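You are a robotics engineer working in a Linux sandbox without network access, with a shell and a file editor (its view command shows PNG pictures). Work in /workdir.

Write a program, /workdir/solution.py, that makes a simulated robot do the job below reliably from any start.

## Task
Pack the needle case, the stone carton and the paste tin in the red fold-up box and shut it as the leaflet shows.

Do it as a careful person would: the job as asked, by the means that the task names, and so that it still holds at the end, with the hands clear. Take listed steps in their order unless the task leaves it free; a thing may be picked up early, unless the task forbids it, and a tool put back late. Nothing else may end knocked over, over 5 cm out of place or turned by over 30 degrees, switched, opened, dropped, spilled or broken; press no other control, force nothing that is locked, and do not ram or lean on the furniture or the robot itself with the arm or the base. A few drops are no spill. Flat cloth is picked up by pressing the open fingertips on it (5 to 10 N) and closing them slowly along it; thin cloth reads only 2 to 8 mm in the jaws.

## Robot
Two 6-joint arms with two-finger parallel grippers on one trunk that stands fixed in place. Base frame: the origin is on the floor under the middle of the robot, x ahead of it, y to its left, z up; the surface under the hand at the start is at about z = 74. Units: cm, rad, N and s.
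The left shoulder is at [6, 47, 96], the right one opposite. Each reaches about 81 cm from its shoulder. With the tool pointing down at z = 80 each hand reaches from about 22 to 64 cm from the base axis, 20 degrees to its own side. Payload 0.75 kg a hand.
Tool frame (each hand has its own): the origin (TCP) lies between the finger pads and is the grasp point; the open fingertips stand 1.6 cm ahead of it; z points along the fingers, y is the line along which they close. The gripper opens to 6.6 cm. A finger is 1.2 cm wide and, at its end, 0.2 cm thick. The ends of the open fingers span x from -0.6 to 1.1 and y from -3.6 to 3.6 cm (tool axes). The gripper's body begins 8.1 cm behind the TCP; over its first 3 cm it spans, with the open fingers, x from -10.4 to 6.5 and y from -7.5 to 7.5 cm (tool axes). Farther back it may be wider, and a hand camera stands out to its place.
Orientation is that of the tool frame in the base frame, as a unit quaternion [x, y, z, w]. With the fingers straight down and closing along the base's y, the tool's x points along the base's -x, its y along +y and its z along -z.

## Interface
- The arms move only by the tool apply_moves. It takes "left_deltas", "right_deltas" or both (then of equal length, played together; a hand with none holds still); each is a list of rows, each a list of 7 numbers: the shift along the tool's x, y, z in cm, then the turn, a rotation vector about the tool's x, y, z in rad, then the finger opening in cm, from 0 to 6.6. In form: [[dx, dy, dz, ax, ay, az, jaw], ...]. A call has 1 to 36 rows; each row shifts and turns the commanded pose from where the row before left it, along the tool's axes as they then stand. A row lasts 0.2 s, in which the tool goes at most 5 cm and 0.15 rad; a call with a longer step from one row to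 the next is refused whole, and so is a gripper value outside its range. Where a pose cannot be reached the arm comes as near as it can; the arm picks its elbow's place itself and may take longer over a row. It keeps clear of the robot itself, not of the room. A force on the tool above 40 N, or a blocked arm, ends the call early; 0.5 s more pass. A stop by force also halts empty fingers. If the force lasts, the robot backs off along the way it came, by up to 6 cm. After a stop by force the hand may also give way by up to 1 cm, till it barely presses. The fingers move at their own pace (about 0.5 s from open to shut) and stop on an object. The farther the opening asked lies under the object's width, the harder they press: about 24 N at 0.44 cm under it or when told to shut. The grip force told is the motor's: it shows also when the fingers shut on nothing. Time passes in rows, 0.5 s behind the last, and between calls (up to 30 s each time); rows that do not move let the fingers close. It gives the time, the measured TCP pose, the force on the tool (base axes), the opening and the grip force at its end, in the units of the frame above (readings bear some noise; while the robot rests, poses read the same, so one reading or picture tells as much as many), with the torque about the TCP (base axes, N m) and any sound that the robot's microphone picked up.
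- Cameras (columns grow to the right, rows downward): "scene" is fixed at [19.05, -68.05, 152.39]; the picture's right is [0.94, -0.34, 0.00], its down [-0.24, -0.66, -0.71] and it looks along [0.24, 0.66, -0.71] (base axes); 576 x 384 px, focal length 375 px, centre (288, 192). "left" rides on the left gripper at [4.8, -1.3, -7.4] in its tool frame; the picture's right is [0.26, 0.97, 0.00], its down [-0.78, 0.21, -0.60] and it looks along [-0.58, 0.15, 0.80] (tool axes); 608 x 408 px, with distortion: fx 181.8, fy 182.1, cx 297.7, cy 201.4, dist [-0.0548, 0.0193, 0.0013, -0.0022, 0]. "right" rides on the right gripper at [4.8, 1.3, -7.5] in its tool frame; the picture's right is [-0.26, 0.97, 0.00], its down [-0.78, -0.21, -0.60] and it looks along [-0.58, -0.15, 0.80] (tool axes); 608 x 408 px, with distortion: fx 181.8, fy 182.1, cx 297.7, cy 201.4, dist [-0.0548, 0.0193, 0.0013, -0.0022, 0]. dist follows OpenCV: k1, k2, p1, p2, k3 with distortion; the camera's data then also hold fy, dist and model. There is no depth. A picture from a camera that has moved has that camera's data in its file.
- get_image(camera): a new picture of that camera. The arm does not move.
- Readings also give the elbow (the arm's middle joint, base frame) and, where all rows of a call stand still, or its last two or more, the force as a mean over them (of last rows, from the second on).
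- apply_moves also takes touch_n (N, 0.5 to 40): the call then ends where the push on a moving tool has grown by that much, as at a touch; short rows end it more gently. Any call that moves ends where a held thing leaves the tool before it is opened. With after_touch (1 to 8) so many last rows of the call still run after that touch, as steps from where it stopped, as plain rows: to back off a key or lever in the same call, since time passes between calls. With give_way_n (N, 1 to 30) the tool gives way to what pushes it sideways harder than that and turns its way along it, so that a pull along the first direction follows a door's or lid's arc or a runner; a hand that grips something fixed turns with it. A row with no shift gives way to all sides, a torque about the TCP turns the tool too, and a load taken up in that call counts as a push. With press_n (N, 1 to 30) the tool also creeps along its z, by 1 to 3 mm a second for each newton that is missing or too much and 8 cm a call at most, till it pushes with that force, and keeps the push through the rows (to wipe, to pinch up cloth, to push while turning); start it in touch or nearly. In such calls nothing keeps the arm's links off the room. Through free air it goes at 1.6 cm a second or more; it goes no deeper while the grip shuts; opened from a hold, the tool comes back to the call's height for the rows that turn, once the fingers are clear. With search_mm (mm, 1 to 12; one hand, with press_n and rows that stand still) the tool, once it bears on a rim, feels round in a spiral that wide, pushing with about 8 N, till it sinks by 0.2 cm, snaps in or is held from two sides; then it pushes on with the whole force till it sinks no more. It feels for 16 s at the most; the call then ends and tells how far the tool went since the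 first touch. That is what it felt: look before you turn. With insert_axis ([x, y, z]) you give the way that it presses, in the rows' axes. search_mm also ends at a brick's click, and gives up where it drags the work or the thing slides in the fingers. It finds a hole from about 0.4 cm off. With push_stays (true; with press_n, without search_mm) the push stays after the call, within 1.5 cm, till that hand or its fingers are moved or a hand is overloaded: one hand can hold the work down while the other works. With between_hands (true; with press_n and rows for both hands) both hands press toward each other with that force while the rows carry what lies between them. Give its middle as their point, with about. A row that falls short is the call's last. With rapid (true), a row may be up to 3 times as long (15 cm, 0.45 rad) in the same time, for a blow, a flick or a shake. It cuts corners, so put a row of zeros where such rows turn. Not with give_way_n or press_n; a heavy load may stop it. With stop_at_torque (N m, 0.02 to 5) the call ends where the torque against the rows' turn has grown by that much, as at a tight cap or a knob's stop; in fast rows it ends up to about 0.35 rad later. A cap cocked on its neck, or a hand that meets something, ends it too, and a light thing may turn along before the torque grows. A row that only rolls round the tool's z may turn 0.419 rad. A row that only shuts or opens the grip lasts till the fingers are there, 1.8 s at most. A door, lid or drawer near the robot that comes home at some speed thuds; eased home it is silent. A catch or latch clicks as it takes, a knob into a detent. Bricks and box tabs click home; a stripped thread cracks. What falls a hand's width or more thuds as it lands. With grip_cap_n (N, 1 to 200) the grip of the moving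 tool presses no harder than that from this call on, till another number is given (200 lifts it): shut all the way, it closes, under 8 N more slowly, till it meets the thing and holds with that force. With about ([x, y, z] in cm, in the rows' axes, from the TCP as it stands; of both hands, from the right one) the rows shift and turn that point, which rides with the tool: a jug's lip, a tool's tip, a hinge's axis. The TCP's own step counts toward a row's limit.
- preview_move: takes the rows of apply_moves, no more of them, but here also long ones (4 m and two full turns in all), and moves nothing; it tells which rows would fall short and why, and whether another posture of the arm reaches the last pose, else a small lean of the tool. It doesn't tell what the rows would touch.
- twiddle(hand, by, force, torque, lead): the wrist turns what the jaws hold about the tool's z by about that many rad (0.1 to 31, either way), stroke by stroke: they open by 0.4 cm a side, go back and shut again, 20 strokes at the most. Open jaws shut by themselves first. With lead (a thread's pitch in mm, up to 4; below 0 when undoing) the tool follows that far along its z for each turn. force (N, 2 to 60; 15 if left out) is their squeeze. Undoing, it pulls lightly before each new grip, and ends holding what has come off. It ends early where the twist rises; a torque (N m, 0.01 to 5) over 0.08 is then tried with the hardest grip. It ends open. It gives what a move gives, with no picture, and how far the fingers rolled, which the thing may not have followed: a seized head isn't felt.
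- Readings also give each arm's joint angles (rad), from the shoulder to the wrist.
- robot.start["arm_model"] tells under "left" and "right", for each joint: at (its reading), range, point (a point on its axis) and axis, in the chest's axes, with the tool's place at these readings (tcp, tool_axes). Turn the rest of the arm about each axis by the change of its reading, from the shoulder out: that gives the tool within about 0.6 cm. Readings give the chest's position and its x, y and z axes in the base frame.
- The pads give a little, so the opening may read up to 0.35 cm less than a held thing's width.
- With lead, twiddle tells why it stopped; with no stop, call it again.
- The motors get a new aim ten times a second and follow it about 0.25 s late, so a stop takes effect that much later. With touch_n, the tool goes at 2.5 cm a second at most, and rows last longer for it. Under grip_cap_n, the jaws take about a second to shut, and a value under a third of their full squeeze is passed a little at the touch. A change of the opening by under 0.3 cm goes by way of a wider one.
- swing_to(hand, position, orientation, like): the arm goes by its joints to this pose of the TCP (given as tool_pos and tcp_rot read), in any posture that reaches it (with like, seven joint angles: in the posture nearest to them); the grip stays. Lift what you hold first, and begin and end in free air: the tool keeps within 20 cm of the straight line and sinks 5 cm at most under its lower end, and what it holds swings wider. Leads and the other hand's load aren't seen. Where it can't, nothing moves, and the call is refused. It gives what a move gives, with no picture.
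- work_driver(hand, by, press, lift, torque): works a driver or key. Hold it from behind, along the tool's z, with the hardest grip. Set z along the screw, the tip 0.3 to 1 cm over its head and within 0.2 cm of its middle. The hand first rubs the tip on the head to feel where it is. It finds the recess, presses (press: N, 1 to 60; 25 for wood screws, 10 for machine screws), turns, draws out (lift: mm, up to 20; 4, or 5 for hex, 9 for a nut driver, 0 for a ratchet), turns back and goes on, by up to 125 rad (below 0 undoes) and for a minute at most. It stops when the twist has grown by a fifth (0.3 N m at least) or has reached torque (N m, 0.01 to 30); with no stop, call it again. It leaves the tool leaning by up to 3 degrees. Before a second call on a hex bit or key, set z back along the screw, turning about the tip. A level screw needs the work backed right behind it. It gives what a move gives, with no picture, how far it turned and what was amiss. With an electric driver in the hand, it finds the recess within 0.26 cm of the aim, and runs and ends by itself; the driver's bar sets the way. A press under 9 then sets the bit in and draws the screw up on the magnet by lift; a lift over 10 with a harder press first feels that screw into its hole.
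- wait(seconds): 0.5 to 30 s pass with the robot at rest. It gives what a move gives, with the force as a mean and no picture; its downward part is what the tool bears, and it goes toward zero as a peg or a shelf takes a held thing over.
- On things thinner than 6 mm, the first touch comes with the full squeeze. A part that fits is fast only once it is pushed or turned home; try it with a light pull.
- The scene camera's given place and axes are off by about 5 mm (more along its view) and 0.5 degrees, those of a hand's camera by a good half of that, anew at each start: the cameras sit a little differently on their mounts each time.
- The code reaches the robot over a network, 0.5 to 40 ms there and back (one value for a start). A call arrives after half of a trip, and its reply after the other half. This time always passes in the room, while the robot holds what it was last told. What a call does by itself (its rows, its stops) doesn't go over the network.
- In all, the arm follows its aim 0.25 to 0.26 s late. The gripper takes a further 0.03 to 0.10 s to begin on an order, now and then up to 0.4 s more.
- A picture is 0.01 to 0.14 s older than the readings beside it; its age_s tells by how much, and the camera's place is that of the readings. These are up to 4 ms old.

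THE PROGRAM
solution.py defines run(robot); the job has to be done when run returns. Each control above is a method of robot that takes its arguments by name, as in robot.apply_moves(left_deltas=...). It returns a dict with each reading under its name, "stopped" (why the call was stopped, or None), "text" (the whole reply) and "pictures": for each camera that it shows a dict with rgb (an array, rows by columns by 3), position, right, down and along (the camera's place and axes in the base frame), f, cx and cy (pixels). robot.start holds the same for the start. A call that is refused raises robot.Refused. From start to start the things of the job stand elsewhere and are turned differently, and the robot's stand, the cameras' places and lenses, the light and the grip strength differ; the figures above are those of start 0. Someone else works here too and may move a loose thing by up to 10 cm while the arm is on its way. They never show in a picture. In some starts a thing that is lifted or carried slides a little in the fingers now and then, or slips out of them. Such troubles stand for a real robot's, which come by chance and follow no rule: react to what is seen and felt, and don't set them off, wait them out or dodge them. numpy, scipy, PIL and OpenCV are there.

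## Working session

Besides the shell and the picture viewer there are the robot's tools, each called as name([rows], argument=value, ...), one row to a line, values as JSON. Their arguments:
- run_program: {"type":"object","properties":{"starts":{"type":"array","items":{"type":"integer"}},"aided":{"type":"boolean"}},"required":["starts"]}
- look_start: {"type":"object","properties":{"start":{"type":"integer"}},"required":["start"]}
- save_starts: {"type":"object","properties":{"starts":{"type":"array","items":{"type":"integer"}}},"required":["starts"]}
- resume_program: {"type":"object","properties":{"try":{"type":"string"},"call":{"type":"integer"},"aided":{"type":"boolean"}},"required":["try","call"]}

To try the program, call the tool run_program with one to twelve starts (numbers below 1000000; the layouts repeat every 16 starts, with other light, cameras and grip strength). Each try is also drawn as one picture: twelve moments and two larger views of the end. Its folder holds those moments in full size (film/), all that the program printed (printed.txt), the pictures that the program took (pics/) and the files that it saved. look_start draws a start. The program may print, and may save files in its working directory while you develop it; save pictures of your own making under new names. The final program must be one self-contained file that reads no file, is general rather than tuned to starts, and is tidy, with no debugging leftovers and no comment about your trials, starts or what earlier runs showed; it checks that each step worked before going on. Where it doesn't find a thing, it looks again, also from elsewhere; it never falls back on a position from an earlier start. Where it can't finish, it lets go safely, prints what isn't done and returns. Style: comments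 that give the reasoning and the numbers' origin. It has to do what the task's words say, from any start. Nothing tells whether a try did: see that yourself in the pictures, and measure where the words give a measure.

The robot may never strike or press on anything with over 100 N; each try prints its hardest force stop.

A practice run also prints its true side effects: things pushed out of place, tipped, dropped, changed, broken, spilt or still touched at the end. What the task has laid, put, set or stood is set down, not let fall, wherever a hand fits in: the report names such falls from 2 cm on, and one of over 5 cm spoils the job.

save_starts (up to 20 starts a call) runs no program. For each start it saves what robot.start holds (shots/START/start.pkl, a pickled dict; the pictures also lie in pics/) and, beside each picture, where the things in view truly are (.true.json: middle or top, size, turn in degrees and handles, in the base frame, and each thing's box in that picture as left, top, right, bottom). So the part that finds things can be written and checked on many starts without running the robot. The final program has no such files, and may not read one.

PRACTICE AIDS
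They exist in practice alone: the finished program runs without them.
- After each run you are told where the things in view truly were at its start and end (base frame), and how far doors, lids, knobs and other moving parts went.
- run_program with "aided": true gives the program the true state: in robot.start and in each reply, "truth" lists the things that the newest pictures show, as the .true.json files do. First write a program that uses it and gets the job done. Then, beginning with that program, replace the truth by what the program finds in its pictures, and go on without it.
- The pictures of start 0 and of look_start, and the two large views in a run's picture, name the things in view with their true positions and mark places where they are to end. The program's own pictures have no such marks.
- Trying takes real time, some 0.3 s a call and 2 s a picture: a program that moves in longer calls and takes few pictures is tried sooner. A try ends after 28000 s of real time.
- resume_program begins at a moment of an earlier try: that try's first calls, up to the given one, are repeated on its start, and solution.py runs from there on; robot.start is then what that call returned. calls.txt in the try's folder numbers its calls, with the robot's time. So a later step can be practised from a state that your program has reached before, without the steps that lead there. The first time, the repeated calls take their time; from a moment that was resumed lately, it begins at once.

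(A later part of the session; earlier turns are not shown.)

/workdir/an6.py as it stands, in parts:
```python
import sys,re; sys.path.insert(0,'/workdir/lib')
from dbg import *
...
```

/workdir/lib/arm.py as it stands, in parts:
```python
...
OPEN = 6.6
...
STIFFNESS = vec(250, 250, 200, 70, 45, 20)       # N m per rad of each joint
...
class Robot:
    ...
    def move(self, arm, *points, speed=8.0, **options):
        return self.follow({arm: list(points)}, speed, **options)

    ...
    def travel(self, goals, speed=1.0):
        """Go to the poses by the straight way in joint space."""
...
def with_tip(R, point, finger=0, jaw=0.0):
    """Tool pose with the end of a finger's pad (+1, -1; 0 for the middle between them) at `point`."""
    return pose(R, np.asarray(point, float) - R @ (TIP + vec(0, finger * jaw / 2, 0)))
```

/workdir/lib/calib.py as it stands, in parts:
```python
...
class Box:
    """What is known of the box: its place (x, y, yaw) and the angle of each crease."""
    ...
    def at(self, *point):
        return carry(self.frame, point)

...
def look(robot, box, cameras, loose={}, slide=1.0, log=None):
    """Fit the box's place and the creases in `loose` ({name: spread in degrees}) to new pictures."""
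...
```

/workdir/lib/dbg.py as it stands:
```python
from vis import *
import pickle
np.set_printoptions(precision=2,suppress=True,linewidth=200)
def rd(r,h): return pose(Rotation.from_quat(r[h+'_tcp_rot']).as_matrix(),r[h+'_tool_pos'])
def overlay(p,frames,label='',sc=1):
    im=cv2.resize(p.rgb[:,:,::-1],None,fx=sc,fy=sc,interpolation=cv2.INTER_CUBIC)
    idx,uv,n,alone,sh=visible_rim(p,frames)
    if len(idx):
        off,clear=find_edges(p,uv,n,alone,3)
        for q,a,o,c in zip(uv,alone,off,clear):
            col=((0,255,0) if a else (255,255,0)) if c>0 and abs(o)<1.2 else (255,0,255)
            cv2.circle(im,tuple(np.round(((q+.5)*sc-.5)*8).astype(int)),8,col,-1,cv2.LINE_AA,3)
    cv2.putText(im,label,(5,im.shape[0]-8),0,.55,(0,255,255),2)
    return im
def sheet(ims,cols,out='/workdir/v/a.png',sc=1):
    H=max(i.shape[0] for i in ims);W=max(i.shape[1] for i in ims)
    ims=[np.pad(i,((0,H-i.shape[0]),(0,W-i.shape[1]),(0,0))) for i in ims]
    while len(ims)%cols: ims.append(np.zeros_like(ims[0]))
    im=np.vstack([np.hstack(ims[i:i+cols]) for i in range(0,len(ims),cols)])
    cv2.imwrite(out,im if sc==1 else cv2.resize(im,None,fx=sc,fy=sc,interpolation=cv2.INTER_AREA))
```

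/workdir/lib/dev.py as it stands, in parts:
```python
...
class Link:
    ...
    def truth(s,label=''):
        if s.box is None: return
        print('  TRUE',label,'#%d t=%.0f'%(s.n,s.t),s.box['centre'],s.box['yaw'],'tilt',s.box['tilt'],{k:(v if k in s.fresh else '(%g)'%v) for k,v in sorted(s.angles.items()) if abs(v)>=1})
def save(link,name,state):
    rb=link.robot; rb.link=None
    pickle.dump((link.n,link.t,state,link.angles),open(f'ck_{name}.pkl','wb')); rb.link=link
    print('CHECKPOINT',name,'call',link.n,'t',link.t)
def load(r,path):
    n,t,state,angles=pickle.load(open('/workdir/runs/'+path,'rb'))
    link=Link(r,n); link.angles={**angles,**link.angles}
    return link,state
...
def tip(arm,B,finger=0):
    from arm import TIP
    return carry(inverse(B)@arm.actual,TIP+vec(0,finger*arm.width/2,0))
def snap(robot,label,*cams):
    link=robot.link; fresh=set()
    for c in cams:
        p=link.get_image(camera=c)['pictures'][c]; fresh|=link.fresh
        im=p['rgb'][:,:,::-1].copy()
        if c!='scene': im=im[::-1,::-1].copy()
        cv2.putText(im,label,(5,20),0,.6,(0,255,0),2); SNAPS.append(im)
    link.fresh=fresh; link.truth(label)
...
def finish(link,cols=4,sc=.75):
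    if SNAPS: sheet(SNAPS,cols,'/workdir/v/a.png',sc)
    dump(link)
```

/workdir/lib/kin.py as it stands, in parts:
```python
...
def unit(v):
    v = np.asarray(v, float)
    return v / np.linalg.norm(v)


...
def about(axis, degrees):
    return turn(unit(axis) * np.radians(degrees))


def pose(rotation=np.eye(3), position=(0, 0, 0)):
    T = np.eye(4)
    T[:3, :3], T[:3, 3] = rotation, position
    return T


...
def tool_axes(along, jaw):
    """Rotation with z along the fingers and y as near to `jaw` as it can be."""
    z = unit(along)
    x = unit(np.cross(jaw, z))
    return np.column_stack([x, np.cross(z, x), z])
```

```bash
cd /workdir; head -40 runs/009_start9/printed.txt; ls runs/009_start9/pics | head -40; cat runs/009_start9/calls.txt | tail -30
```

```text
===== -2.6 2
[ 44.16  10.11 180.53] 239.67083588544546 [ 44.16  10.15 180.63]
  TRUE  #33 t=75 [44.0, 9.6, 74.1] -180.0 tilt 0 {}
near in [ 8.57 -2.24  0.31] out [14.67 -2.23  0.03] w 6.11 F [-0.34  0.98  5.23] 0.1
4 in [ 8.56 -2.23  0.31] out [14.7  -2.22  0.03] w 6.14 F [-1.37  2.39 15.63] 0.8
shut in [ 8.57 -2.11  0.29] out [13.87 -2.09  0.07] w 5.31 F [-5.56  6.47 17.82] 3.6
-2 in [ 8.54 -2.1   0.31] out [13.85 -2.09  0.12] w 5.31 F [-5.73  6.77 15.03] 3.5
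-1 in [ 8.5  -2.14  0.33] out [13.81 -2.12  0.24] w 5.31 F [-5.21  5.5  13.53] 4.0
0 in [ 8.48 -2.1   0.34] out [13.79 -2.07  0.35] w 5.31 F [-4.99  5.82 13.4 ] 3.8
  TRUE 0 #40 t=83 [44.1, 9.5, 74.1] -180.0 tilt 0 {'side+': 2.7}
1 in [ 8.51 -2.14  0.32] out [13.82 -2.11  0.41] w 5.31 F [-4.06  4.99 12.51] 3.4
  TRUE 1 #42 t=84 [44.1, 9.5, 74.1] -180.0 tilt 0 {'side+': 3.7}
2 in [ 8.57 -2.11  0.32] out [13.84 -2.08  0.52] w 5.28 F [-5.6   5.5  14.41] 3.2
  TRUE 2 #44 t=86 [44.1, 9.5, 74.1] -180.0 tilt 0 {'side+': 5.0}
5 in [ 8.65 -2.08  0.36] out [13.05 -2.07  0.75] w 4.42 F [-2.45  4.06 13.2 ] 0.0
  TRUE 5 #46 t=88 [43.9, 9.5, 74.1] -180.0 tilt 0 {}
  TRUE off #48 t=89 [43.8, 9.7, 74.2] -180.0 tilt 0 {}
===== -2.6 4
[ 44.16  10.15 180.63] 238.90910310526198 [ 44.    10.14 180.93]
  TRUE  #50 t=90 [43.8, 9.7, 74.2] -180.0 tilt 0 {}
near in [ 8.53 -2.09  0.35] out [14.73 -2.1   0.07] w 6.2 F [-0.22  0.44  5.88] 0.0
4 in [ 8.52 -2.1   0.34] out [14.72 -2.1   0.05] w 6.2 F [-0.02 -1.05 19.53] 0.1
shut in [ 8.61 -2.14  0.26] out [13.95 -2.17  0.05] w 5.35 F [-6.35  4.27 17.85] 3.7
-2 in [ 8.55 -2.17  0.3 ] out [13.89 -2.19  0.13] w 5.35 F [-5.93  6.1  13.79] 3.9
-1 in [ 8.56 -2.13  0.28] out [13.91 -2.15  0.21] w 5.35 F [-6.28  5.62 14.27] 3.6
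0 in [ 8.57 -2.1   0.35] out [13.92 -2.13  0.38] w 5.35 F [-6.3   5.59 13.92] 3.4
  TRUE 0 #57 t=99 [43.8, 9.6, 74.1] -180.0 tilt 0 {'side+': 4.0}
1 in [ 8.59 -2.06  0.32] out [13.94 -2.08  0.42] w 5.35 F [-5.18  4.94 12.57] 3.7
  TRUE 1 #59 t=100 [43.8, 9.6, 74.1] -180.0 tilt 0 {'side+': 4.8}
2 in [ 8.53 -2.11  0.32] out [13.88 -2.13  0.52] w 5.35 F [-5.29  5.   12.26] 3.4
  TRUE 2 #61 t=102 [43.8, 9.6, 74.1] -180.0 tilt 0 {'side+': 6.0}
5 in [ 8.58 -2.08  0.35] out [13.87 -2.09  0.82] w 5.31 F [-6.43  6.04 14.68] 2.8
  TRUE 5 #63 t=103 [43.8, 9.6, 74.1] -180.0 tilt 0 {'side+': 8.9}
10 in [ 8.72 -2.05  0.36] out [13.36 -2.05  1.22] w 4.72 F [-3.13  3.71 12.25] 0.1
  TRUE 10 #65 t=106 [43.7, 9.6, 74.1] -179.0 tilt 0 {}
20 in [ 8.84 -2.02  0.43] out [12.94 -2.03  1.91] w 4.36 F [-4.5   3.52 10.43] 0.1
  TRUE 20 #67 t=108 [43.6, 9.7, 74.1] -179.0 tilt 0 {}
  TRUE off #69 t=110 [43.5, 9.7, 74.2] -179.0 tilt 0 {}
===== -2.6 9
[ 44.    10.14 180.93] 243.6047562247847 [ 43.68  10.17 181.39]
044_left.json
044_left.png
052_left.json
052_left.png
054_left.json
054_left.png
057_left.json
057_left.png
059_left.json
059_left.png
061_left.json
061_left.png
063_left.json
063_left.png
072_left.json
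072_left.png
074_left.json
074_left.png
076_left.json
076_left.png
078_left.json
078_left.png
081_left.json
081_left.png
083_left.json
083_left.png
085_left.json
085_left.png
087_left.json
087_left.png
096_left.json
096_left.png
098_left.json
098_left.png
100_left.json
100_left.png
103_left.json
103_left.png
105_left.json
105_left.png
59 100.5 s get_image
60 101.7 s apply_moves
61 101.7 s get_image
62 103.2 s apply_moves
63 103.3 s get_image
64 105.8 s apply_moves
65 105.8 s get_image
66 108.5 s apply_moves
67 108.6 s get_image
68 109.7 s apply_moves
69 109.8 s get_image
70 111.3 s apply_moves
71 111.3 s get_image
72 113.2 s apply_moves
73 114.8 s apply_moves
74 116.5 s apply_moves
75 117.7 s apply_moves
76 118.8 s apply_moves
77 119.9 s apply_moves
78 120.0 s get_image
79 121.1 s apply_moves
80 121.2 s get_image
81 122.3 s apply_moves
82 122.3 s get_image
83 123.9 s apply_moves
84 123.9 s get_image
85 126.4 s apply_moves
86 126.4 s get_image
87 127.6 s apply_moves
88 127.6 s get_image
```

View /workdir/v/a.png

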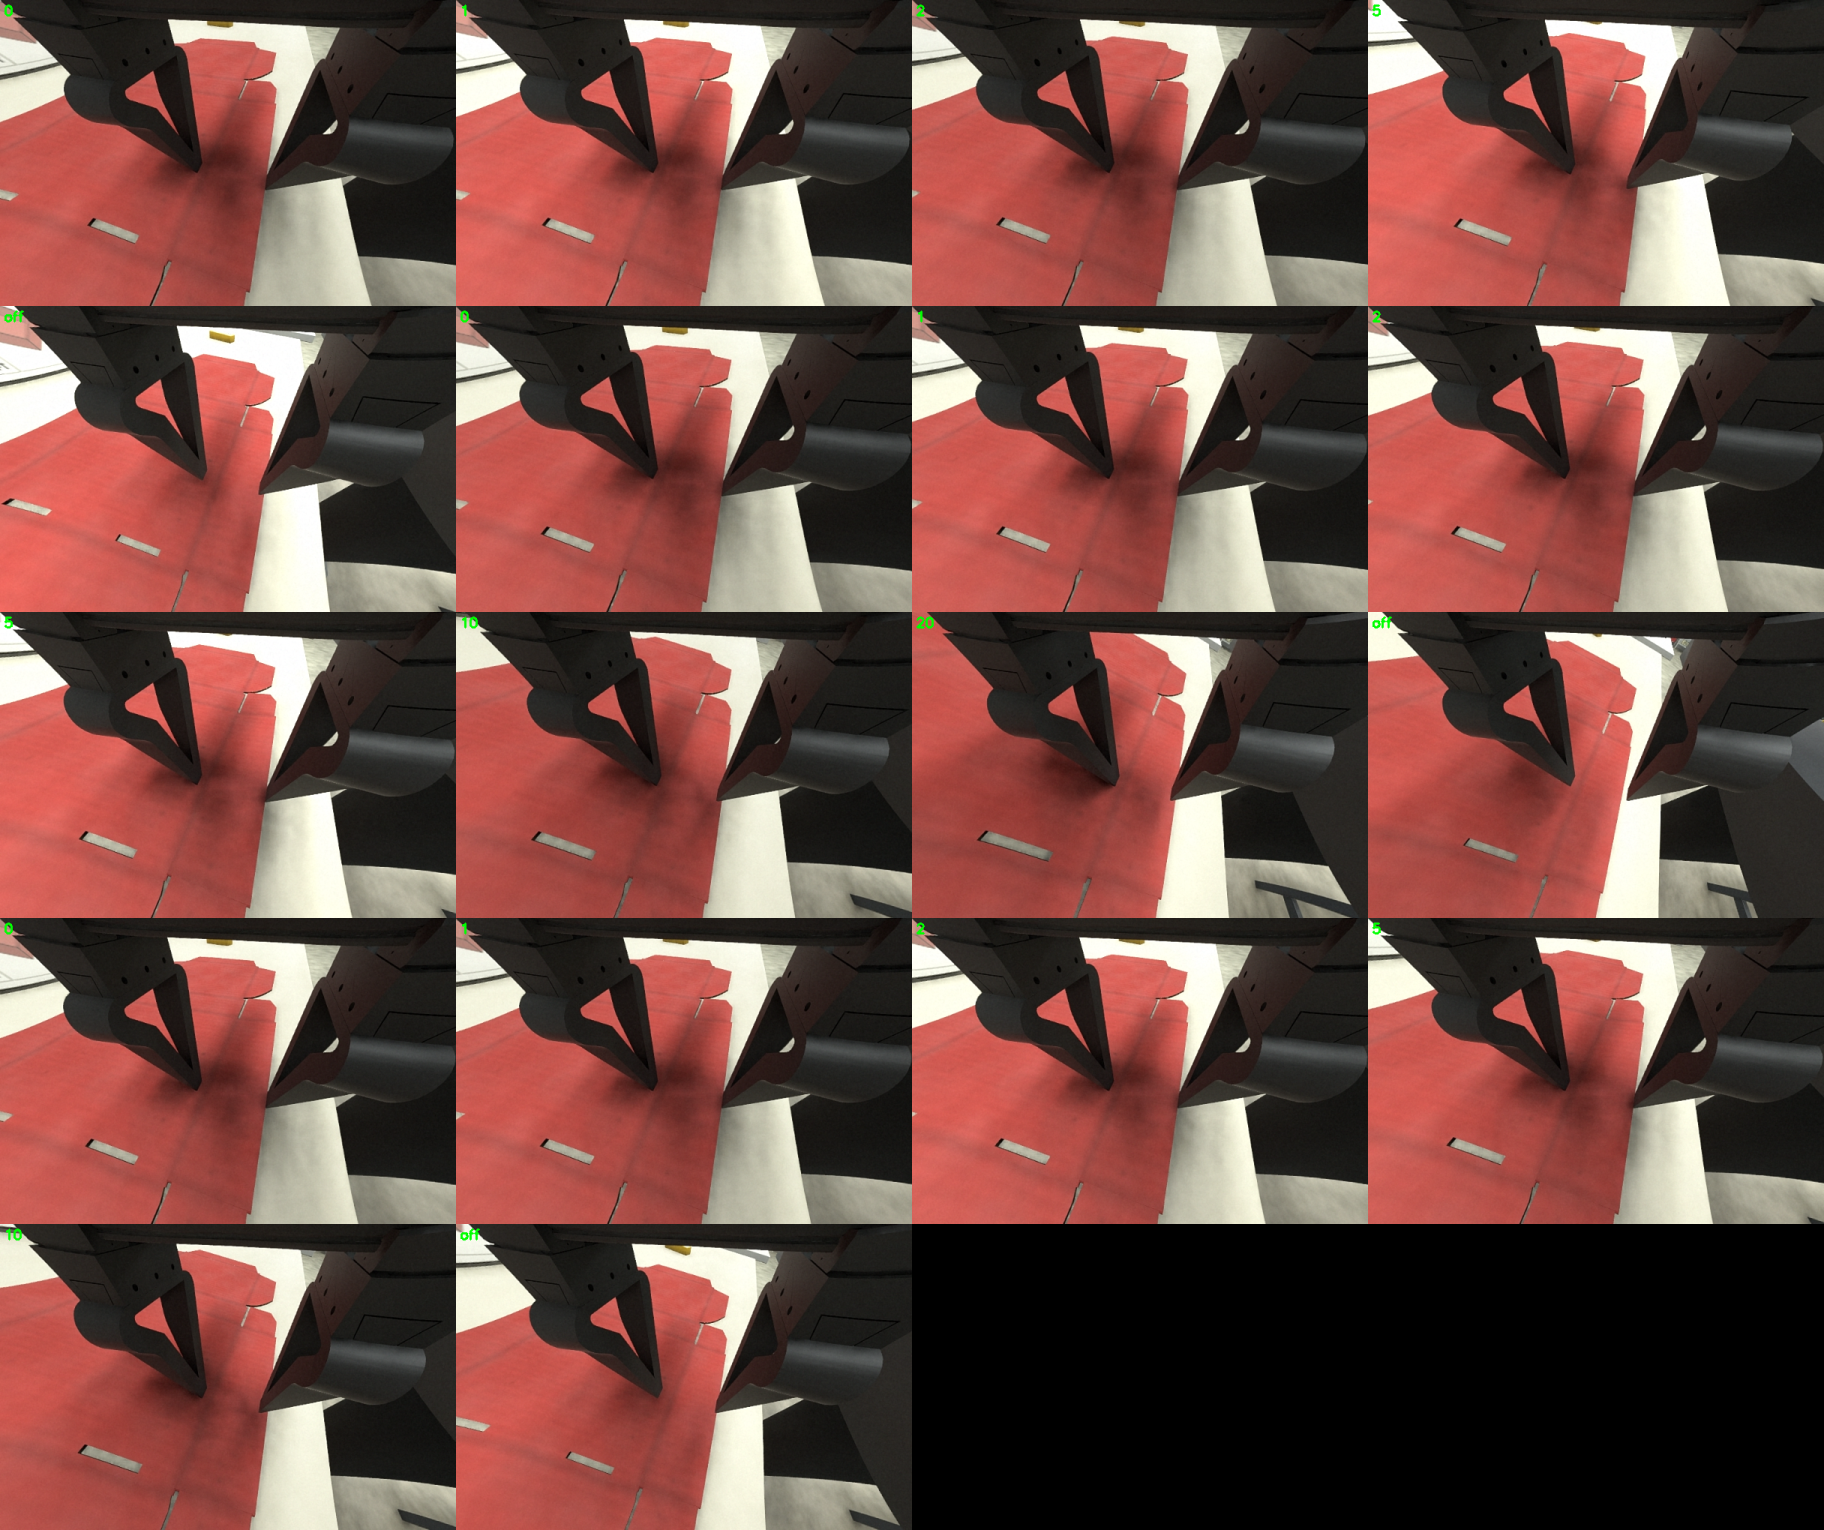

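```bash
cd /workdir; cat > solution.py <<'EOF'
import sys; sys.path.insert(0,'/workdir/lib')
from calib import *
import dev, arm as A
def run(r):
    link,(robot,box)=dev.load(r,'006_start9/ck_cal.pkl'); robot.link=link; link.robot=robot
    A.STIFFNESS[:]=(250,250,300,70,80,20)
    L,R=robot.arms; B=box.frame; X,Y=B[:3,0],B[:3,1]; at=box.at
    def P(roll,z,jaw,x=8.4):
        return with_tip(about(-Y,roll)@tool_axes(-UP,-X),at(x,-2,z),1,jaw)
    robot.travel({L:P(-2,3,6.2)})
    def rep(s): print(s,'in',dev.tip(L,B,1),'out',dev.tip(L,B,-1),'w',L.width,'F',L.force,link.last.get('left_finger_force'),link.last['left_moment'])
    for r0,cap,press in ((-2.6,16,18),(-2.6,9,18)):
        print('=====',r0,cap)
        robot.move(L,(P(r0,3,6.2),6.2,0*UP),P(r0,3,6.2),grip_cap_n=cap)
        print(box.place,look(robot,box,[L]),box.place);link.truth(); B=box.frame; X,Y=B[:3,0],B[:3,1]
        T=P(r0,.45,6.2);robot.move(L,T,T,T,speed=4);rep('near')
        robot.move(L,(T,6.2,-UP*press),T,T);rep(4)
        T=P(r0,.45,5.5)
        robot.move(L,(T,4.5),T,T,T,T,T);rep('shut')
        for a in (0,3,5,6,7,8,9,10,12,14,16,18,20,24,28,32,36,40):
            T=P(a,.45,5.5);robot.move(L,T,T,T,speed=1);rep(a)
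            if L.width<4.7 or a in (5,10,20,32,40): dev.snap(robot,str(a),'left')
            if L.width<4.7: break
        robot.move(L,(P(a,3,5.3),L.jaw,0*UP))
        dev.snap(robot,'off','left')
        if link.angles['side+']>3: break
    dev.finish(link)
EOF
```

```text
(no output)
```

resume_program(try="006_start9", call=30, aided=true)

```text
start 9: the program ran to its end; ended at 98 s after 23 calls; force stops 0; side effects: none; picture: runs/010_start9/film.png
truly, at the start (base frame, cm): needle case middle [55.4, 38.8, 74.9], turned 116.0 degrees; red fold-up box inside top [44.0, 9.5, 74.3], turned -180.0 degrees; stone carton middle [51.8, -41.3, 75.0], turned 166.0 degrees; paste tin middle [37.2, 41.7, 75.0], turned -68.0 degrees; red fold-up box middle [44.0, 9.6, 74.1], turned -180.0 degrees; red fold-up box inner wall middle [44.0, 26.1, 74.1], turned to 0.0 degrees (shut 90.0, open 0.0); red fold-up box wall top middle [44.0, 23.5, 74.1], turned to -0.0 degrees (shut 90.0, open 0.0); red fold-up box right back ear middle [32.5, -1.4, 74.1], turned to 0.0 degrees (shut 90.0, open 0.0); red fold-up box right lid wing middle [33.5, -12.3, 74.1], turned to 0.0 degrees (shut 90.0, open 0.0); red fold-up box front wall middle [44.0, 20.7, 74.1], turned to -0.0 degrees (shut 90.0, open 0.0); red fold-up box right front ear middle [32.4, 20.9, 74.1], turned to -0.0 degrees (shut 90.0, open 0.0); red fold-up box left front ear middle [55.5, 20.9, 74.1], turned to -0.0 degrees (shut 90.0, open 0.0); red fold-up box right side middle [32.4, 9.6, 74.1], turned to 0.0 degrees (shut 90.0, open 0.0); red fold-up box lid middle [44.0, -12.0, 74.1], turned to 0.0 degrees (shut 90.0, open 0.0); red fold-up box back wall middle [44.0, -1.4, 74.1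], turned to -0.0 degrees (shut 90.0, open 0.0); red fold-up box lid flap middle [44.1, -22.1, 74.1], turned to 0.0 degrees (shut 90.0, open 0.0)
truly, at the end (base frame, cm): needle case middle [55.4, 38.8, 74.9], turned 116.0 degrees; red fold-up box inside top [43.7, 9.5, 74.3], turned -180.0 degrees; stone carton middle [51.8, -41.3, 75.0], turned 166.0 degrees; paste tin middle [37.2, 41.7, 75.0], turned -68.0 degrees; red fold-up box middle [43.7, 9.7, 74.1], turned -180.0 degrees; red fold-up box right side middle [32.2, 9.7, 74.3], turned to 4.7 degrees (shut 90.0, open 0.0); red fold-up box right front ear middle [32.1, 20.9, 74.3], turned to 0.0 degrees (shut 90.0, open 0.0); red fold-up box right back ear middle [32.2, -1.4, 74.4], turned to 0.2 degrees (shut 90.0, open 0.0); red fold-up box front wall middle [43.7, 20.8, 74.2], turned to 0.0 degrees (shut 90.0, open 0.0); red fold-up box wall top middle [43.7, 23.5, 74.2], turned to -0.0 degrees (shut 90.0, open 0.0); red fold-up box back wall middle [43.8, -1.4, 74.1], turned to -0.0 degrees (shut 90.0, open 0.0); red fold-up box inner wall middle [43.7, 26.2, 74.2], turned to -0.0 degrees (shut 90.0, open 0.0); red fold-up box left side middle [55.3, 9.8, 74.2], turned to 0.0 degrees (shut 90.0, open 0.0); red fold-up box left front ear middle [55.2, 21.0, 74.2], turned to 0.1 degrees (shut 90.0, open 0.0); red fold-up box right lid wing middle [33.3, -12.3, 74.2], turned to 0.2 degrees (shut 90.0, open 0.0); red fold-up box left back ear middle [55.3, -1.3, 74.2], turned to 0.1 degrees (shut 90.0, open 0.0)
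truly, parts that move: red fold-up box inner wall turns from 90 (shut) to 0 (open) degrees: 0 at the start, 0 to 0 on the way, -0 at the end; red fold-up box wall top turns from 90 (shut) to 0 (open) degrees: -0 at the start, -0 to -0 on the way, -0 at the end; red fold-up box right back ear turns from 90 (shut) to 0 (open) degrees: 0 at the start, 0 to 0.2 on the way, 0.2 at the end; red fold-up box right lid wing turns from 90 (shut) to 0 (open) degrees: 0 at the start, 0 to 0.2 on the way, 0.2 at the end; red fold-up box front wall turns from 90 (shut) to 0 (open) degrees: -0 at the start, -0 to 0.1 on the way, 0 at the end; red fold-up box right front ear turns from 90 (shut) to 0 (open) degrees: -0 at the start, -0 to -0 on the way, 0 at the end; red fold-up box left front ear turns from 90 (shut) to 0 (open) degrees: -0 at the start, -0 to 0.1 on the way, 0.1 at the end; red fold-up box right side turns from 90 (shut) to 0 (open) degrees: 0 at the start, 0 to 21.8 on the way, 4.7 at the end
===== -2.6 16
[ 44.16  10.11 180.53] 241.32646435874875 [ 44.23  10.26 180.74]
  TRUE  #33 t=74 [44.0, 9.6, 74.1] -180.0 tilt 0 {}
near in [ 8.44 -2.27  0.36] out [14.61 -2.26  0.07] w 6.17 F [-1.37  1.08  5.95] 0.1 [0.18, -0.09, 0.09]
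4 in [ 8.38 -2.31  0.27] out [14.58 -2.28 -0.01] w 6.2 F [ 0.31 -0.88 23.46] 0.0 [0.12, -0.42, -0.06]
shut in [ 8.64 -2.28  0.26] out [14.12 -2.27  0.06] w 5.48 F [-9.68 10.41 24.99] 16.1 [0.15, -0.75, 0.1]
0 in [ 8.58 -2.28  0.29] out [14.05 -2.27  0.33] w 5.48 F [-8.07  8.64 22.62] 15.2 [0.1, -0.71, 0.05]
3 in [ 8.6  -2.29  0.26] out [14.04 -2.28  0.58] w 5.45 F [-7.08  5.84 20.82] 14.8 [0.06, -0.72, 0.06]
5 in [ 8.54 -2.27  0.32] out [13.97 -2.26  0.83] w 5.45 F [-7.9   7.81 22.1 ] 14.6 [0.04, -0.78, 0.09]
  TRUE 5 #40 t=84 [43.9, 9.6, 74.1] -180.0 tilt 0 {'side+': 9.5}
6 in [ 8.59 -2.28  0.31] out [14.01 -2.27  0.89] w 5.45 F [-7.45  7.84 21.91] 14.1 [0.01, -0.74, 0.07]
7 in [ 8.53 -2.2   0.35] out [13.94 -2.19  1.03] w 5.45 F [-8.26  6.66 21.53] 14.1 [0.02, -0.78, 0.06]
8 in [ 8.62 -2.25  0.26] out [13.97 -2.23  1.03] w 5.41 F [-8.22  7.71 22.26] 13.3 [0.03, -0.81, 0.04]
9 in [ 8.56 -2.17  0.38] out [13.9  -2.16  1.25] w 5.41 F [-8.79  8.17 22.43] 13.6 [0.12, -0.79, 0.08]
10 in [ 8.57 -2.23  0.33] out [13.86 -2.22  1.3 ] w 5.38 F [-8.81  7.59 22.21] 16.5 [0.06, -0.81, 0.18]
  TRUE 10 #46 t=90 [43.9, 9.6, 74.1] -180.0 tilt 0 {'side+': 15.2}
12 in [ 8.56 -2.2   0.34] out [13.82 -2.18  1.46] w 5.38 F [-8.44  8.32 22.9 ] 15.6 [0.11, -0.8, 0.19]
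14 in [ 8.65 -2.22  0.3 ] out [13.84 -2.21  1.61] w 5.35 F [-7.42  6.6  21.17] 15.1 [0.12, -0.75, 0.06]
16 in [ 8.57 -2.17  0.37] out [13.71 -2.17  1.85] w 5.35 F [-9.05  7.87 22.72] 13.7 [0.12, -0.71, 0.18]
18 in [ 8.79 -2.17  0.4 ] out [12.96 -2.17  1.75] w 4.39 F [-5.73  6.7  19.85] 0.0 [0.06, -0.42, 0.03]
  TRUE 18 #51 t=96 [43.8, 9.6, 74.1] -180.0 tilt 0 {'side+': 4.7}
  TRUE off #53 t=98 [43.7, 9.7, 74.1] -180.0 tilt 0 {'side+': 4.7}
```

```bash
cd /workdir; cat > solution.py <<'EOF'
import sys; sys.path.insert(0,'/workdir/lib')
from calib import *
import dev, arm as A
def run(r):
    link,(robot,box)=dev.load(r,'006_start9/ck_cal.pkl'); robot.link=link; link.robot=robot
    A.STIFFNESS[:]=(250,250,300,70,80,20)
    L,R=robot.arms; B=box.frame; X,Y=B[:3,0],B[:3,1]; at=box.at
    def P(roll,z,jaw,x=8.4):
        return with_tip(about(-Y,roll)@tool_axes(-UP,-X),at(x,-2,z),1,jaw)
    robot.travel({L:P(-2,3,6.2)})
    def rep(s): print(s,'in',dev.tip(L,B,1),'out',dev.tip(L,B,-1),'w',L.width,'F',L.force,link.last.get('left_finger_force'),link.last['left_moment'])
    r0,cap,press=-2.6,20,18
    robot.move(L,(P(r0,3,6.2),6.2,0*UP),P(r0,3,6.2),grip_cap_n=cap)
    print(box.place,look(robot,box,[L]),box.place);link.truth(); B=box.frame; X,Y=B[:3,0],B[:3,1]
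    T=P(r0,.45,6.2);robot.move(L,T,(T,6.2,-UP*press),T,T,speed=4);rep(4)
    T=P(r0,.45,5.5)
    robot.move(L,(T,4.5),T,T,T,T,T);rep('shut')
    robot.move(L,*[P(a,.45,5.4) for a in np.arange(0,41,4)],speed=3);rep('rolled')
    dev.snap(robot,'rolled','left')
    robot.move(L,(P(40,1.5,5.4),L.jaw,0*UP),(P(30,1.5,6.6),6.6),P(0,1.5,6.6));rep('open')
    dev.snap(robot,'open','left')
    dev.save(link,'a',(robot,box))
    if link.angles['side+']>10:
        T=P(0,.45,6.6,7.9);robot.move(L,T,(T,6.6,-UP*12),T,T,speed=4);rep(4)
        for w in (5.6,5.1,4.6,4.0,3.4,2.8,2.2,1.6,1.2,.8):
            T=P(0,.45,w,7.9 if w>2 else 8.4)
            robot.move(L,(T,w),T,T,T,speed=4);rep(w)
            dev.snap(robot,str(w),'left')
            if L.width>w+.6: break
        robot.move(L,(P(0,1.5,w),L.jaw,0*UP));robot.move(L,(P(0,1.5,w),5),P(0,7,w))
        dev.snap(robot,'off','left')
    dev.finish(link)
EOF
```

```text
(no output)
```

resume_program(try="006_start9", call=30, aided=true)

```text
start 9: the program ran to its end; ended at 99 s after 23 calls; force stops 0; side effects: none; picture: runs/011_start9/film.png
truly, at the start (base frame, cm): needle case middle [55.4, 38.8, 74.9], turned 116.0 degrees; red fold-up box inside top [44.0, 9.5, 74.3], turned -180.0 degrees; stone carton middle [51.8, -41.3, 75.0], turned 166.0 degrees; paste tin middle [37.2, 41.7, 75.0], turned -68.0 degrees; red fold-up box middle [44.0, 9.6, 74.1], turned -180.0 degrees; red fold-up box inner wall middle [44.0, 26.1, 74.1], turned to 0.0 degrees (shut 90.0, open 0.0); red fold-up box wall top middle [44.0, 23.5, 74.1], turned to -0.0 degrees (shut 90.0, open 0.0); red fold-up box right back ear middle [32.5, -1.4, 74.1], turned to 0.0 degrees (shut 90.0, open 0.0); red fold-up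 box right lid wing middle [33.5, -12.3, 74.1], turned to 0.0 degrees (shut 90.0, open 0.0); red fold-up box front wall middle [44.0, 20.7, 74.1], turned to -0.0 degrees (shut 90.0, open 0.0); red fold-up box right front ear middle [32.4, 20.9, 74.1], turned to -0.0 degrees (shut 90.0, open 0.0); red fold-up box left front ear middle [55.5, 20.9, 74.1], turned to -0.0 degrees (shut 90.0, open 0.0); red fold-up box right side middle [32.4, 9.6, 74.1], turned to 0.0 degrees (shut 90.0, open 0.0); red fold-up box lid middle [44.0, -12.0, 74.1], turned to 0.0 degrees (shut 90.0, open 0.0); red fold-up box back wall middle [44.0, -1.4, 74.1], turned to -0.0 degrees (shut 90.0, open 0.0); red fold-up box lid flap middle [44.1, -22.1, 74.1], turned to 0.0 degrees (shut 90.0, open 0.0)
truly, at the end (base frame, cm): needle case middle [55.4, 38.8, 74.9], turned 116.0 degrees; red fold-up box inside top [46.0, 9.0, 74.3], turned -180.0 degrees; stone carton middle [51.8, -41.3, 75.0], turned 166.0 degrees; paste tin middle [37.2, 41.7, 75.0], turned -68.0 degrees; red fold-up box middle [46.0, 9.1, 74.2], turned -180.0 degrees; red fold-up box right side middle [34.6, 9.1, 74.9], turned to 17.7 degrees (shut 90.0, open 0.0); red fold-up box right front ear middle [34.6, 20.4, 74.9], turned to -0.1 degrees (shut 90.0, open 0.0); red fold-up box right back ear middle [34.6, -1.9, 74.9], turned to -0.0 degrees (shut 90.0, open 0.0); red fold-up box front wall middle [46.0, 20.2, 74.2], turned to 0.1 degrees (shut 90.0, open 0.0); red fold-up box wall top middle [46.0, 22.9, 74.2], turned to -0.0 degrees (shut 90.0, open 0.0); red fold-up box back wall middle [46.0, -1.9, 74.2], turned to -0.1 degrees (shut 90.0, open 0.0); red fold-up box inner wall middle [46.0, 25.6, 74.2], turned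 to -0.0 degrees (shut 90.0, open 0.0); red fold-up box left side middle [57.6, 9.1, 74.2], turned to 0.1 degrees (shut 90.0, open 0.0); red fold-up box right lid wing middle [35.5, -12.8, 74.2], turned to 0.1 degrees (shut 90.0, open 0.0); red fold-up box left front ear middle [57.6, 20.4, 74.2], turned to 0.2 degrees (shut 90.0, open 0.0); red fold-up box lid middle [46.1, -12.5, 74.1], turned to 0.1 degrees (shut 90.0, open 0.0)
truly, parts that move: red fold-up box inner wall turns from 90 (shut) to 0 (open) degrees: 0 at the start, 0 to 0 on the way, -0 at the end; red fold-up box wall top turns from 90 (shut) to 0 (open) degrees: -0 at the start, -0 to -0 on the way, -0 at the end; red fold-up box right back ear turns from 90 (shut) to 0 (open) degrees: 0 at the start, 0 to 0.1 on the way, -0 at the end; red fold-up box right lid wing turns from 90 (shut) to 0 (open) degrees: 0 at the start, 0 to 0.1 on the way, 0.1 at the end; red fold-up box front wall turns from 90 (shut) to 0 (open) degrees: -0 at the start, -0 to 0.5 on the way, 0.1 at the end; red fold-up box right front ear turns from 90 (shut) to 0 (open) degrees: -0 at the start, -0.1 to -0 on the way, -0.1 at the end; red fold-up box left front ear turns from 90 (shut) to 0 (open) degrees: -0 at the start, -0 to 0.2 on the way, 0.2 at the end; red fold-up box right side turns from 90 (shut) to 0 (open) degrees: 0 at the start, 0 to 19.7 on the way, 17.7 at the end
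[ 44.16  10.11 180.53] 241.32646435874875 [ 44.23  10.26 180.74]
  TRUE  #33 t=74 [44.0, 9.6, 74.1] -180.0 tilt 0 {}
4 in [ 8.46 -2.37  0.26] out [14.65 -2.34 -0.01] w 6.2 F [-3.09  2.27 19.97] 0.8 [-0.08, -0.7, 0.07]
shut in [ 8.58 -2.36  0.26] out [13.96 -2.36  0.06] w 5.38 F [-8.17  7.5  22.06] 19.3 [0.01, -0.5, 0.1]
rolled in [ 8.88 -2.13  0.43] out [12.11 -2.13  3.15] w 4.22 F [ 0.   1.8 21.5] 0.0 [0.28, 0.02, -0.1]
  TRUE rolled #37 t=84 [44.0, 9.6, 74.1] -180.0 tilt 0 {'side+': 15.9}
open in [ 8.58 -2.09  1.33] out [15.11 -2.09  1.36] w 6.53 F [ 4.5 -5.4 -4. ] 0.2 [0.01, 0.11, 0.01]
  TRUE open #39 t=87 [44.1, 9.6, 74.2] -180.0 tilt 0 {'side+': 15.9}
CHECKPOINT a call 39 t 87.1
4 in [ 7.85 -2.1   0.35] out [14.35 -2.15  0.3 ] w 6.5 F [ 0.08 -3.36 21.31] 0.0 [0.3, -0.64, 0.1]
5.6 in [ 8.02 -2.11  0.37] out [13.73 -2.19  0.37] w 5.71 F [-7.77  5.36 17.12] 2.3 [-0.03, -0.53, -0.04]
  TRUE 5.6 #42 t=90 [44.0, 9.6, 74.1] -180.0 tilt 0 {'side+': 16.5}
5.1 in [ 8.09 -2.13  0.3 ] out [13.47 -2.2   0.34] w 5.38 F [-10.18   7.4   19.62] 8.2 [0.0, -0.55, 0.02]
  TRUE 5.1 #44 t=92 [44.2, 9.5, 74.1] -180.0 tilt 0 {'side+': 17.9}
4.6 in [ 8.11 -2.08  0.32] out [13.06 -2.13  0.36] w 4.95 F [-10.5    6.66  20.62] 11.5 [0.0, -0.4, 0.2]
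  TRUE 4.6 #46 t=93 [44.6, 9.5, 74.1] -180.0 tilt 0 {'side+': 18.7}
4.0 in [ 8.07 -1.97  0.31] out [12.49 -2.    0.35] w 4.42 F [-10.15   5.42  18.03] 9.6 [0.01, -0.39, 0.13]
  TRUE 4.0 #48 t=94 [45.1, 9.4, 74.1] -180.0 tilt 0 {'side+': 19.6}
3.4 in [ 7.92 -1.93  0.31] out [12.24 -1.98  0.34] w 4.32 F [-10.29   4.63  17.82] 17.3 [-0.08, -0.38, 0.06]
  TRUE 3.4 #50 t=96 [45.4, 9.3, 74.1] -180.0 tilt 0 {'side+': 19.4}
   [51 t=97.4] ['stopped in row 3 (left hand): the held thing left the tool; the commanded pose is now the measured one']
STOP stopped in row 3 (left hand): the held thing left the tool; the commanded pose is now the measured one []
  TRUE off #53 t=99 [46.0, 9.1, 74.2] -180.0 tilt 0 {'side+': 17.7}
```

```bash
cd /workdir; cat > solution.py <<'EOF'
import sys; sys.path.insert(0,'/workdir/lib')
from calib import *
import dev, arm as A
def run(r):
    link,(robot,blank)=dev.load(r,'004_start15/ck_cal.pkl'); robot.link=link; link.robot=robot
    box=Box(blank)
    for a in robot.arms: a.push=np.zeros(3)
    A.STIFFNESS[:]=(250,250,300,70,80,20)
    L,R=robot.arms; B=box.frame; X,Y=B[:3,0],B[:3,1]; at=box.at
    def P(roll,z,jaw,x=8.4):
        return with_tip(about(Y,roll)@tool_axes(-UP,-X),at(-x,-2,z),-1,jaw)
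    robot.travel({L:P(-2,3,6.2)})
    def rep(s): print(s,'in',dev.tip(L,B,-1),'out',dev.tip(L,B,1),'w',L.width,'F',L.force,link.last.get('left_finger_force'),link.last['left_moment'])
    for r0,cap,press in ((-3,8,18),(-3.4,12,22)):
        robot.move(L,(P(r0,3,6.2),6.2,0*UP),P(r0,3,6.2),grip_cap_n=cap)
        print(box.place,look(robot,box,[L]),box.place);link.truth(); B=box.frame; X,Y=B[:3,0],B[:3,1]
        T=P(r0,.45,6.2);robot.move(L,T,(T,6.2,-UP*press),T,T,speed=4);rep(4)
        T=P(r0,.45,5.5)
        robot.move(L,(T,4.5),T,T,T,T,T);rep('shut')
        for a in (3,8,13,18,24,30,40):
            T=P(a,.45,5.5);robot.move(L,T,T,T,speed=3);rep(a)
            dev.snap(robot,str(a),'left')
            if L.width<4.7: break
        robot.move(L,(P(a,3,5.3),L.jaw,0*UP))
        dev.snap(robot,'off','left')
        if link.angles['side-']>3: break
    dev.finish(link)
EOF
```

```text
(no output)
```

resume_program(try="004_start15", call=30, aided=true)

```text
start 15: the program ran to its end; ended at 95 s after 25 calls; force stops 0; side effects: none; picture: runs/012_start15/film.png
truly, at the start (base frame, cm): needle case middle [65.9, 39.5, 74.9], turned 152.0 degrees; red fold-up box inside top [38.4, 12.2, 74.3], turned -170.0 degrees; stone carton middle [59.2, -35.2, 75.0], turned -102.0 degrees; paste tin middle [40.3, 40.8, 75.0], turned -91.0 degrees; red fold-up box middle [38.4, 12.4, 74.1], turned -170.0 degrees; red fold-up box wall top middle [36.0, 26.0, 74.1], turned to -0.0 degrees (shut 90.0, open 0.0); red fold-up box inner wall middle [35.5, 28.7, 74.1], turned to 0.0 degrees (shut 90.0, open 0.0); red fold-up box front wall middle [36.5, 23.3, 74.1], turned to -0.0 degrees (shut 90.0, open 0.0); red fold-up box right back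 ear middle [28.9, -0.4, 74.1], turned to 0.0 degrees (shut 90.0, open 0.0); red fold-up box left front ear middle [47.8, 25.5, 74.1], turned to -0.0 degrees (shut 90.0, open 0.0); red fold-up box right lid wing middle [31.8, -11.0, 74.1], turned to 0.0 degrees (shut 90.0, open 0.0); red fold-up box back wall middle [40.3, 1.5, 74.1], turned to -0.0 degrees (shut 90.0, open 0.0); red fold-up box right side middle [27.0, 10.4, 74.1], turned to 0.0 degrees (shut 90.0, open 0.0); red fold-up box lid middle [42.1, -8.9, 74.1], turned to 0.0 degrees (shut 90.0, open 0.0); red fold-up box right front ear middle [25.1, 21.5, 74.1], turned to -0.0 degrees (shut 90.0, open 0.0); red fold-up box left side middle [49.8, 14.4, 74.1], turned to 0.0 degrees (shut 90.0, open 0.0)
truly, at the end (base frame, cm): needle case middle [65.9, 39.5, 74.9], turned 152.0 degrees; red fold-up box inside top [37.3, 12.3, 74.3], turned -168.0 degrees; stone carton middle [59.2, -35.2, 75.0], turned -102.0 degrees; paste tin middle [40.3, 40.8, 75.0], turned -91.0 degrees; red fold-up box middle [37.3, 12.4, 74.1], turned -168.0 degrees; red fold-up box left side middle [48.6, 14.8, 74.2], turned to 0.4 degrees (shut 90.0, open 0.0); red fold-up box left front ear middle [46.3, 25.8, 74.2], turned to 0.0 degrees (shut 90.0, open 0.0); red fold-up box left back ear middle [50.8, 4.0, 74.2], turned to 0.0 degrees (shut 90.0, open 0.0); red fold-up box front wall middle [35.1, 23.3, 74.2], turned to 0.1 degrees (shut 90.0, open 0.0); red fold-up box back wall middle [39.5, 1.6, 74.2], turned to 0.0 degrees (shut 90.0, open 0.0); red fold-up box wall top middle [34.5, 26.0, 74.2], turned to -0.0 degrees (shut 90.0, open 0.0); red fold-up box inner wall middle [34.0, 28.6, 74.2], turned to -0.0 degrees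 (shut 90.0, open 0.0); red fold-up box right side middle [26.0, 10.1, 74.2], turned to 0.0 degrees (shut 90.0, open 0.0); red fold-up box left lid wing middle [52.1, -6.9, 74.2], turned to 0.0 degrees (shut 90.0, open 0.0); red fold-up box right front ear middle [23.7, 21.1, 74.2], turned to -0.0 degrees (shut 90.0, open 0.0); red fold-up box lid middle [41.7, -8.8, 74.2], turned to -0.0 degrees (shut 90.0, open 0.0)
truly, parts that move: red fold-up box wall top turns from 90 (shut) to 0 (open) degrees: -0 at the start, -0 to -0 on the way, -0 at the end; red fold-up box inner wall turns from 90 (shut) to 0 (open) degrees: 0 at the start, 0 to 0 on the way, -0 at the end; red fold-up box front wall turns from 90 (shut) to 0 (open) degrees: -0 at the start, -0 to 0.1 on the way, 0.1 at the end; red fold-up box right back ear turns from 90 (shut) to 0 (open) degrees: 0 at the start, 0 to 0 on the way, 0 at the end; red fold-up box left front ear turns from 90 (shut) to 0 (open) degrees: -0 at the start, -0 to -0 on the way, 0 at the end; red fold-up box right lid wing turns from 90 (shut) to 0 (open) degrees: 0 at the start, 0 to 0 on the way, 0 at the end; red fold-up box back wall turns from 90 (shut) to 0 (open) degrees: -0 at the start, -0 to 0.1 on the way, 0 at the end; red fold-up box right side turns from 90 (shut) to 0 (open) degrees: 0 at the start, 0 to 0 on the way, 0 at the end
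[ 38.83  11.79 189.09] 132.73198463481017 [ 38.73  11.77 189.2 ]
  TRUE  #33 t=73 [38.4, 12.4, 74.1] -170.0 tilt 0 {}
4 in [-8.64 -2.34  0.29] out [-14.73  -2.35  -0.02] w 6.1 F [ 0.04 -0.17 26.8 ] 0.1 [0.32, -0.7, 0.06]
shut in [-8.77 -2.36  0.2 ] out [-13.86  -2.41  -0.03] w 5.09 F [ 9.02 -3.42  7.58] 8.2 [-0.2, 0.03, -0.05]
3 in [-8.72 -2.44  0.25] out [-13.73  -2.49   0.5 ] w 5.02 F [11.74 -5.3   7.68] 6.3 [-0.04, 0.42, 0.04]
  TRUE 3 #37 t=79 [38.2, 12.4, 74.1] -170.0 tilt 0 {'side-': 5.9}
8 in [-8.67 -2.43  0.24] out [-13.62  -2.49   0.9 ] w 5.0 F [12.01 -5.13  8.03] 5.3 [-0.05, 0.47, 0.06]
  TRUE 8 #39 t=80 [38.2, 12.4, 74.1] -170.0 tilt 0 {'side-': 11.2}
13 in [-8.72 -2.44  0.26] out [-13.03  -2.46   1.22] w 4.42 F [ 6.84 -3.92  9.74] 0.0 [0.13, 0.25, 0.04]
  TRUE 13 #41 t=82 [38.1, 12.4, 74.1] -170.0 tilt 0 {}
  TRUE off #43 t=83 [38.1, 12.4, 74.2] -169.0 tilt 0 {}
[ 38.73  11.77 189.2 ] 126.69082759690066 [ 38.45  11.77 189.88]
  TRUE  #45 t=84 [38.1, 12.4, 74.2] -169.0 tilt 0 {}
4 in [-8.5  -2.19  0.29] out [-14.55  -2.25  -0.05] w 6.06 F [ 0.95 -1.9  32.17] 0.1 [0.37, -0.83, 0.1]
shut in [-8.93 -2.29  0.22] out [-13.94  -2.31  -0.03] w 5.02 F [10.14 -4.24 10.08] 9.6 [-0.17, -0.05, 0.04]
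3 in [-8.77 -2.28  0.26] out [-13.7   -2.32   0.51] w 4.94 F [12.38 -6.01 10.15] 9.8 [-0.1, 0.41, 0.04]
  TRUE 3 #49 t=90 [37.9, 12.5, 74.1] -169.0 tilt 0 {'side-': 6.2}
8 in [-8.74 -2.42  0.28] out [-13.64  -2.48   0.95] w 4.94 F [10.22 -4.55 10.7 ] 10.0 [-0.26, 0.29, 0.04]
  TRUE 8 #51 t=92 [37.8, 12.5, 74.1] -169.0 tilt 0 {'side-': 11.4}
13 in [-8.84 -2.42  0.3 ] out [-13.16  -2.45   1.28] w 4.43 F [10.2  -5.18 10.61] 0.0 [0.04, 0.35, 0.11]
  TRUE 13 #53 t=93 [37.6, 12.4, 74.1] -169.0 tilt 0 {}
  TRUE off #55 t=95 [37.3, 12.4, 74.1] -168.0 tilt 0 {}
```

```bash
cd /workdir; cat > solution.py <<'EOF'
import sys; sys.path.insert(0,'/workdir/lib')
from calib import *
import dev, arm as A
def run(r):
    link,(robot,box)=dev.load(r,'011_start9/ck_a.pkl'); robot.link=link; link.robot=robot
    A.STIFFNESS[:]=(250,250,300,70,80,20)
    L,R=robot.arms; B=box.frame; X,Y=B[:3,0],B[:3,1]; at=box.at
    def rep(s): print(s,'out',dev.tip(L,B,-1),'w',L.width,'F',L.force,link.last['left_moment'],'R',dev.tip(R,B),R.force)
    out=unit((at(0,8,0)-R.kin.shoulder)*[1,1,0])
    H=tool_axes(-UP+out*.55,np.cross(UP,out))
    Q=tool_axes(-UP-X*.6,-X)
    def P(a,rad=4.83,below=1.0):
        p=at(9.14+rad*np.cos(np.radians(a)),-5,.15+rad*np.sin(np.radians(a)))+Q[:,2]*below
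        return with_tip(Q,p,-1,OPEN)
    robot.move(L,pose(L.goal[:3,:3],L.goal[:3,3]+UP*4))
    robot.travel({R:with_tip(H,at(0,9,5)),L:with_tip(Q,at(17,-5,4),-1,OPEN)})
    # free run for the force's zero
    shift=pose(position=X*5+UP*0.3)
    robot.move(L,shift@P(10),speed=4)
    for a in (15,20,25,30,35,40,50):
        T=shift@P(a);robot.move(L,T,T,T,speed=2);rep(('free',a))
    T=with_tip(H,at(0,9,.5));robot.move(R,T,(T,OPEN,-UP*15),T,T,speed=4)
    robot.move(L,shift@P(12),P(12),speed=4)
    for a in (15,20,25,30,35,40,50,60,75,90,105):
        T=P(a) if a<=60 else P(a,3.9,0)
        robot.move(L,T,T,T,speed=2);rep(a)
        dev.snap(robot,str(a),'left')
        if a in (50,):
            robot.move(L,P(30),P(20),speed=3);dev.snap(robot,'back','left')
    robot.move(L,P(80,3.9,0),P(65,3.9,0),speed=3);dev.snap(robot,'back','left')
    link.wait(seconds=30);dev.snap(robot,'30s','left')
    for a in (115,130,150):
        T=P(a,3.9,0);robot.move(L,P(95,3.9,0),P(a-10,3.9,0),T,T,T,speed=3);rep(a);dev.snap(robot,str(a),'left')
        robot.move(L,P(a-20,3.9,0),P(a-40,3.9,0),speed=3);dev.snap(robot,'back','left')
    dev.finish(link,5,.6)
EOF
```

```text
(no output)
```

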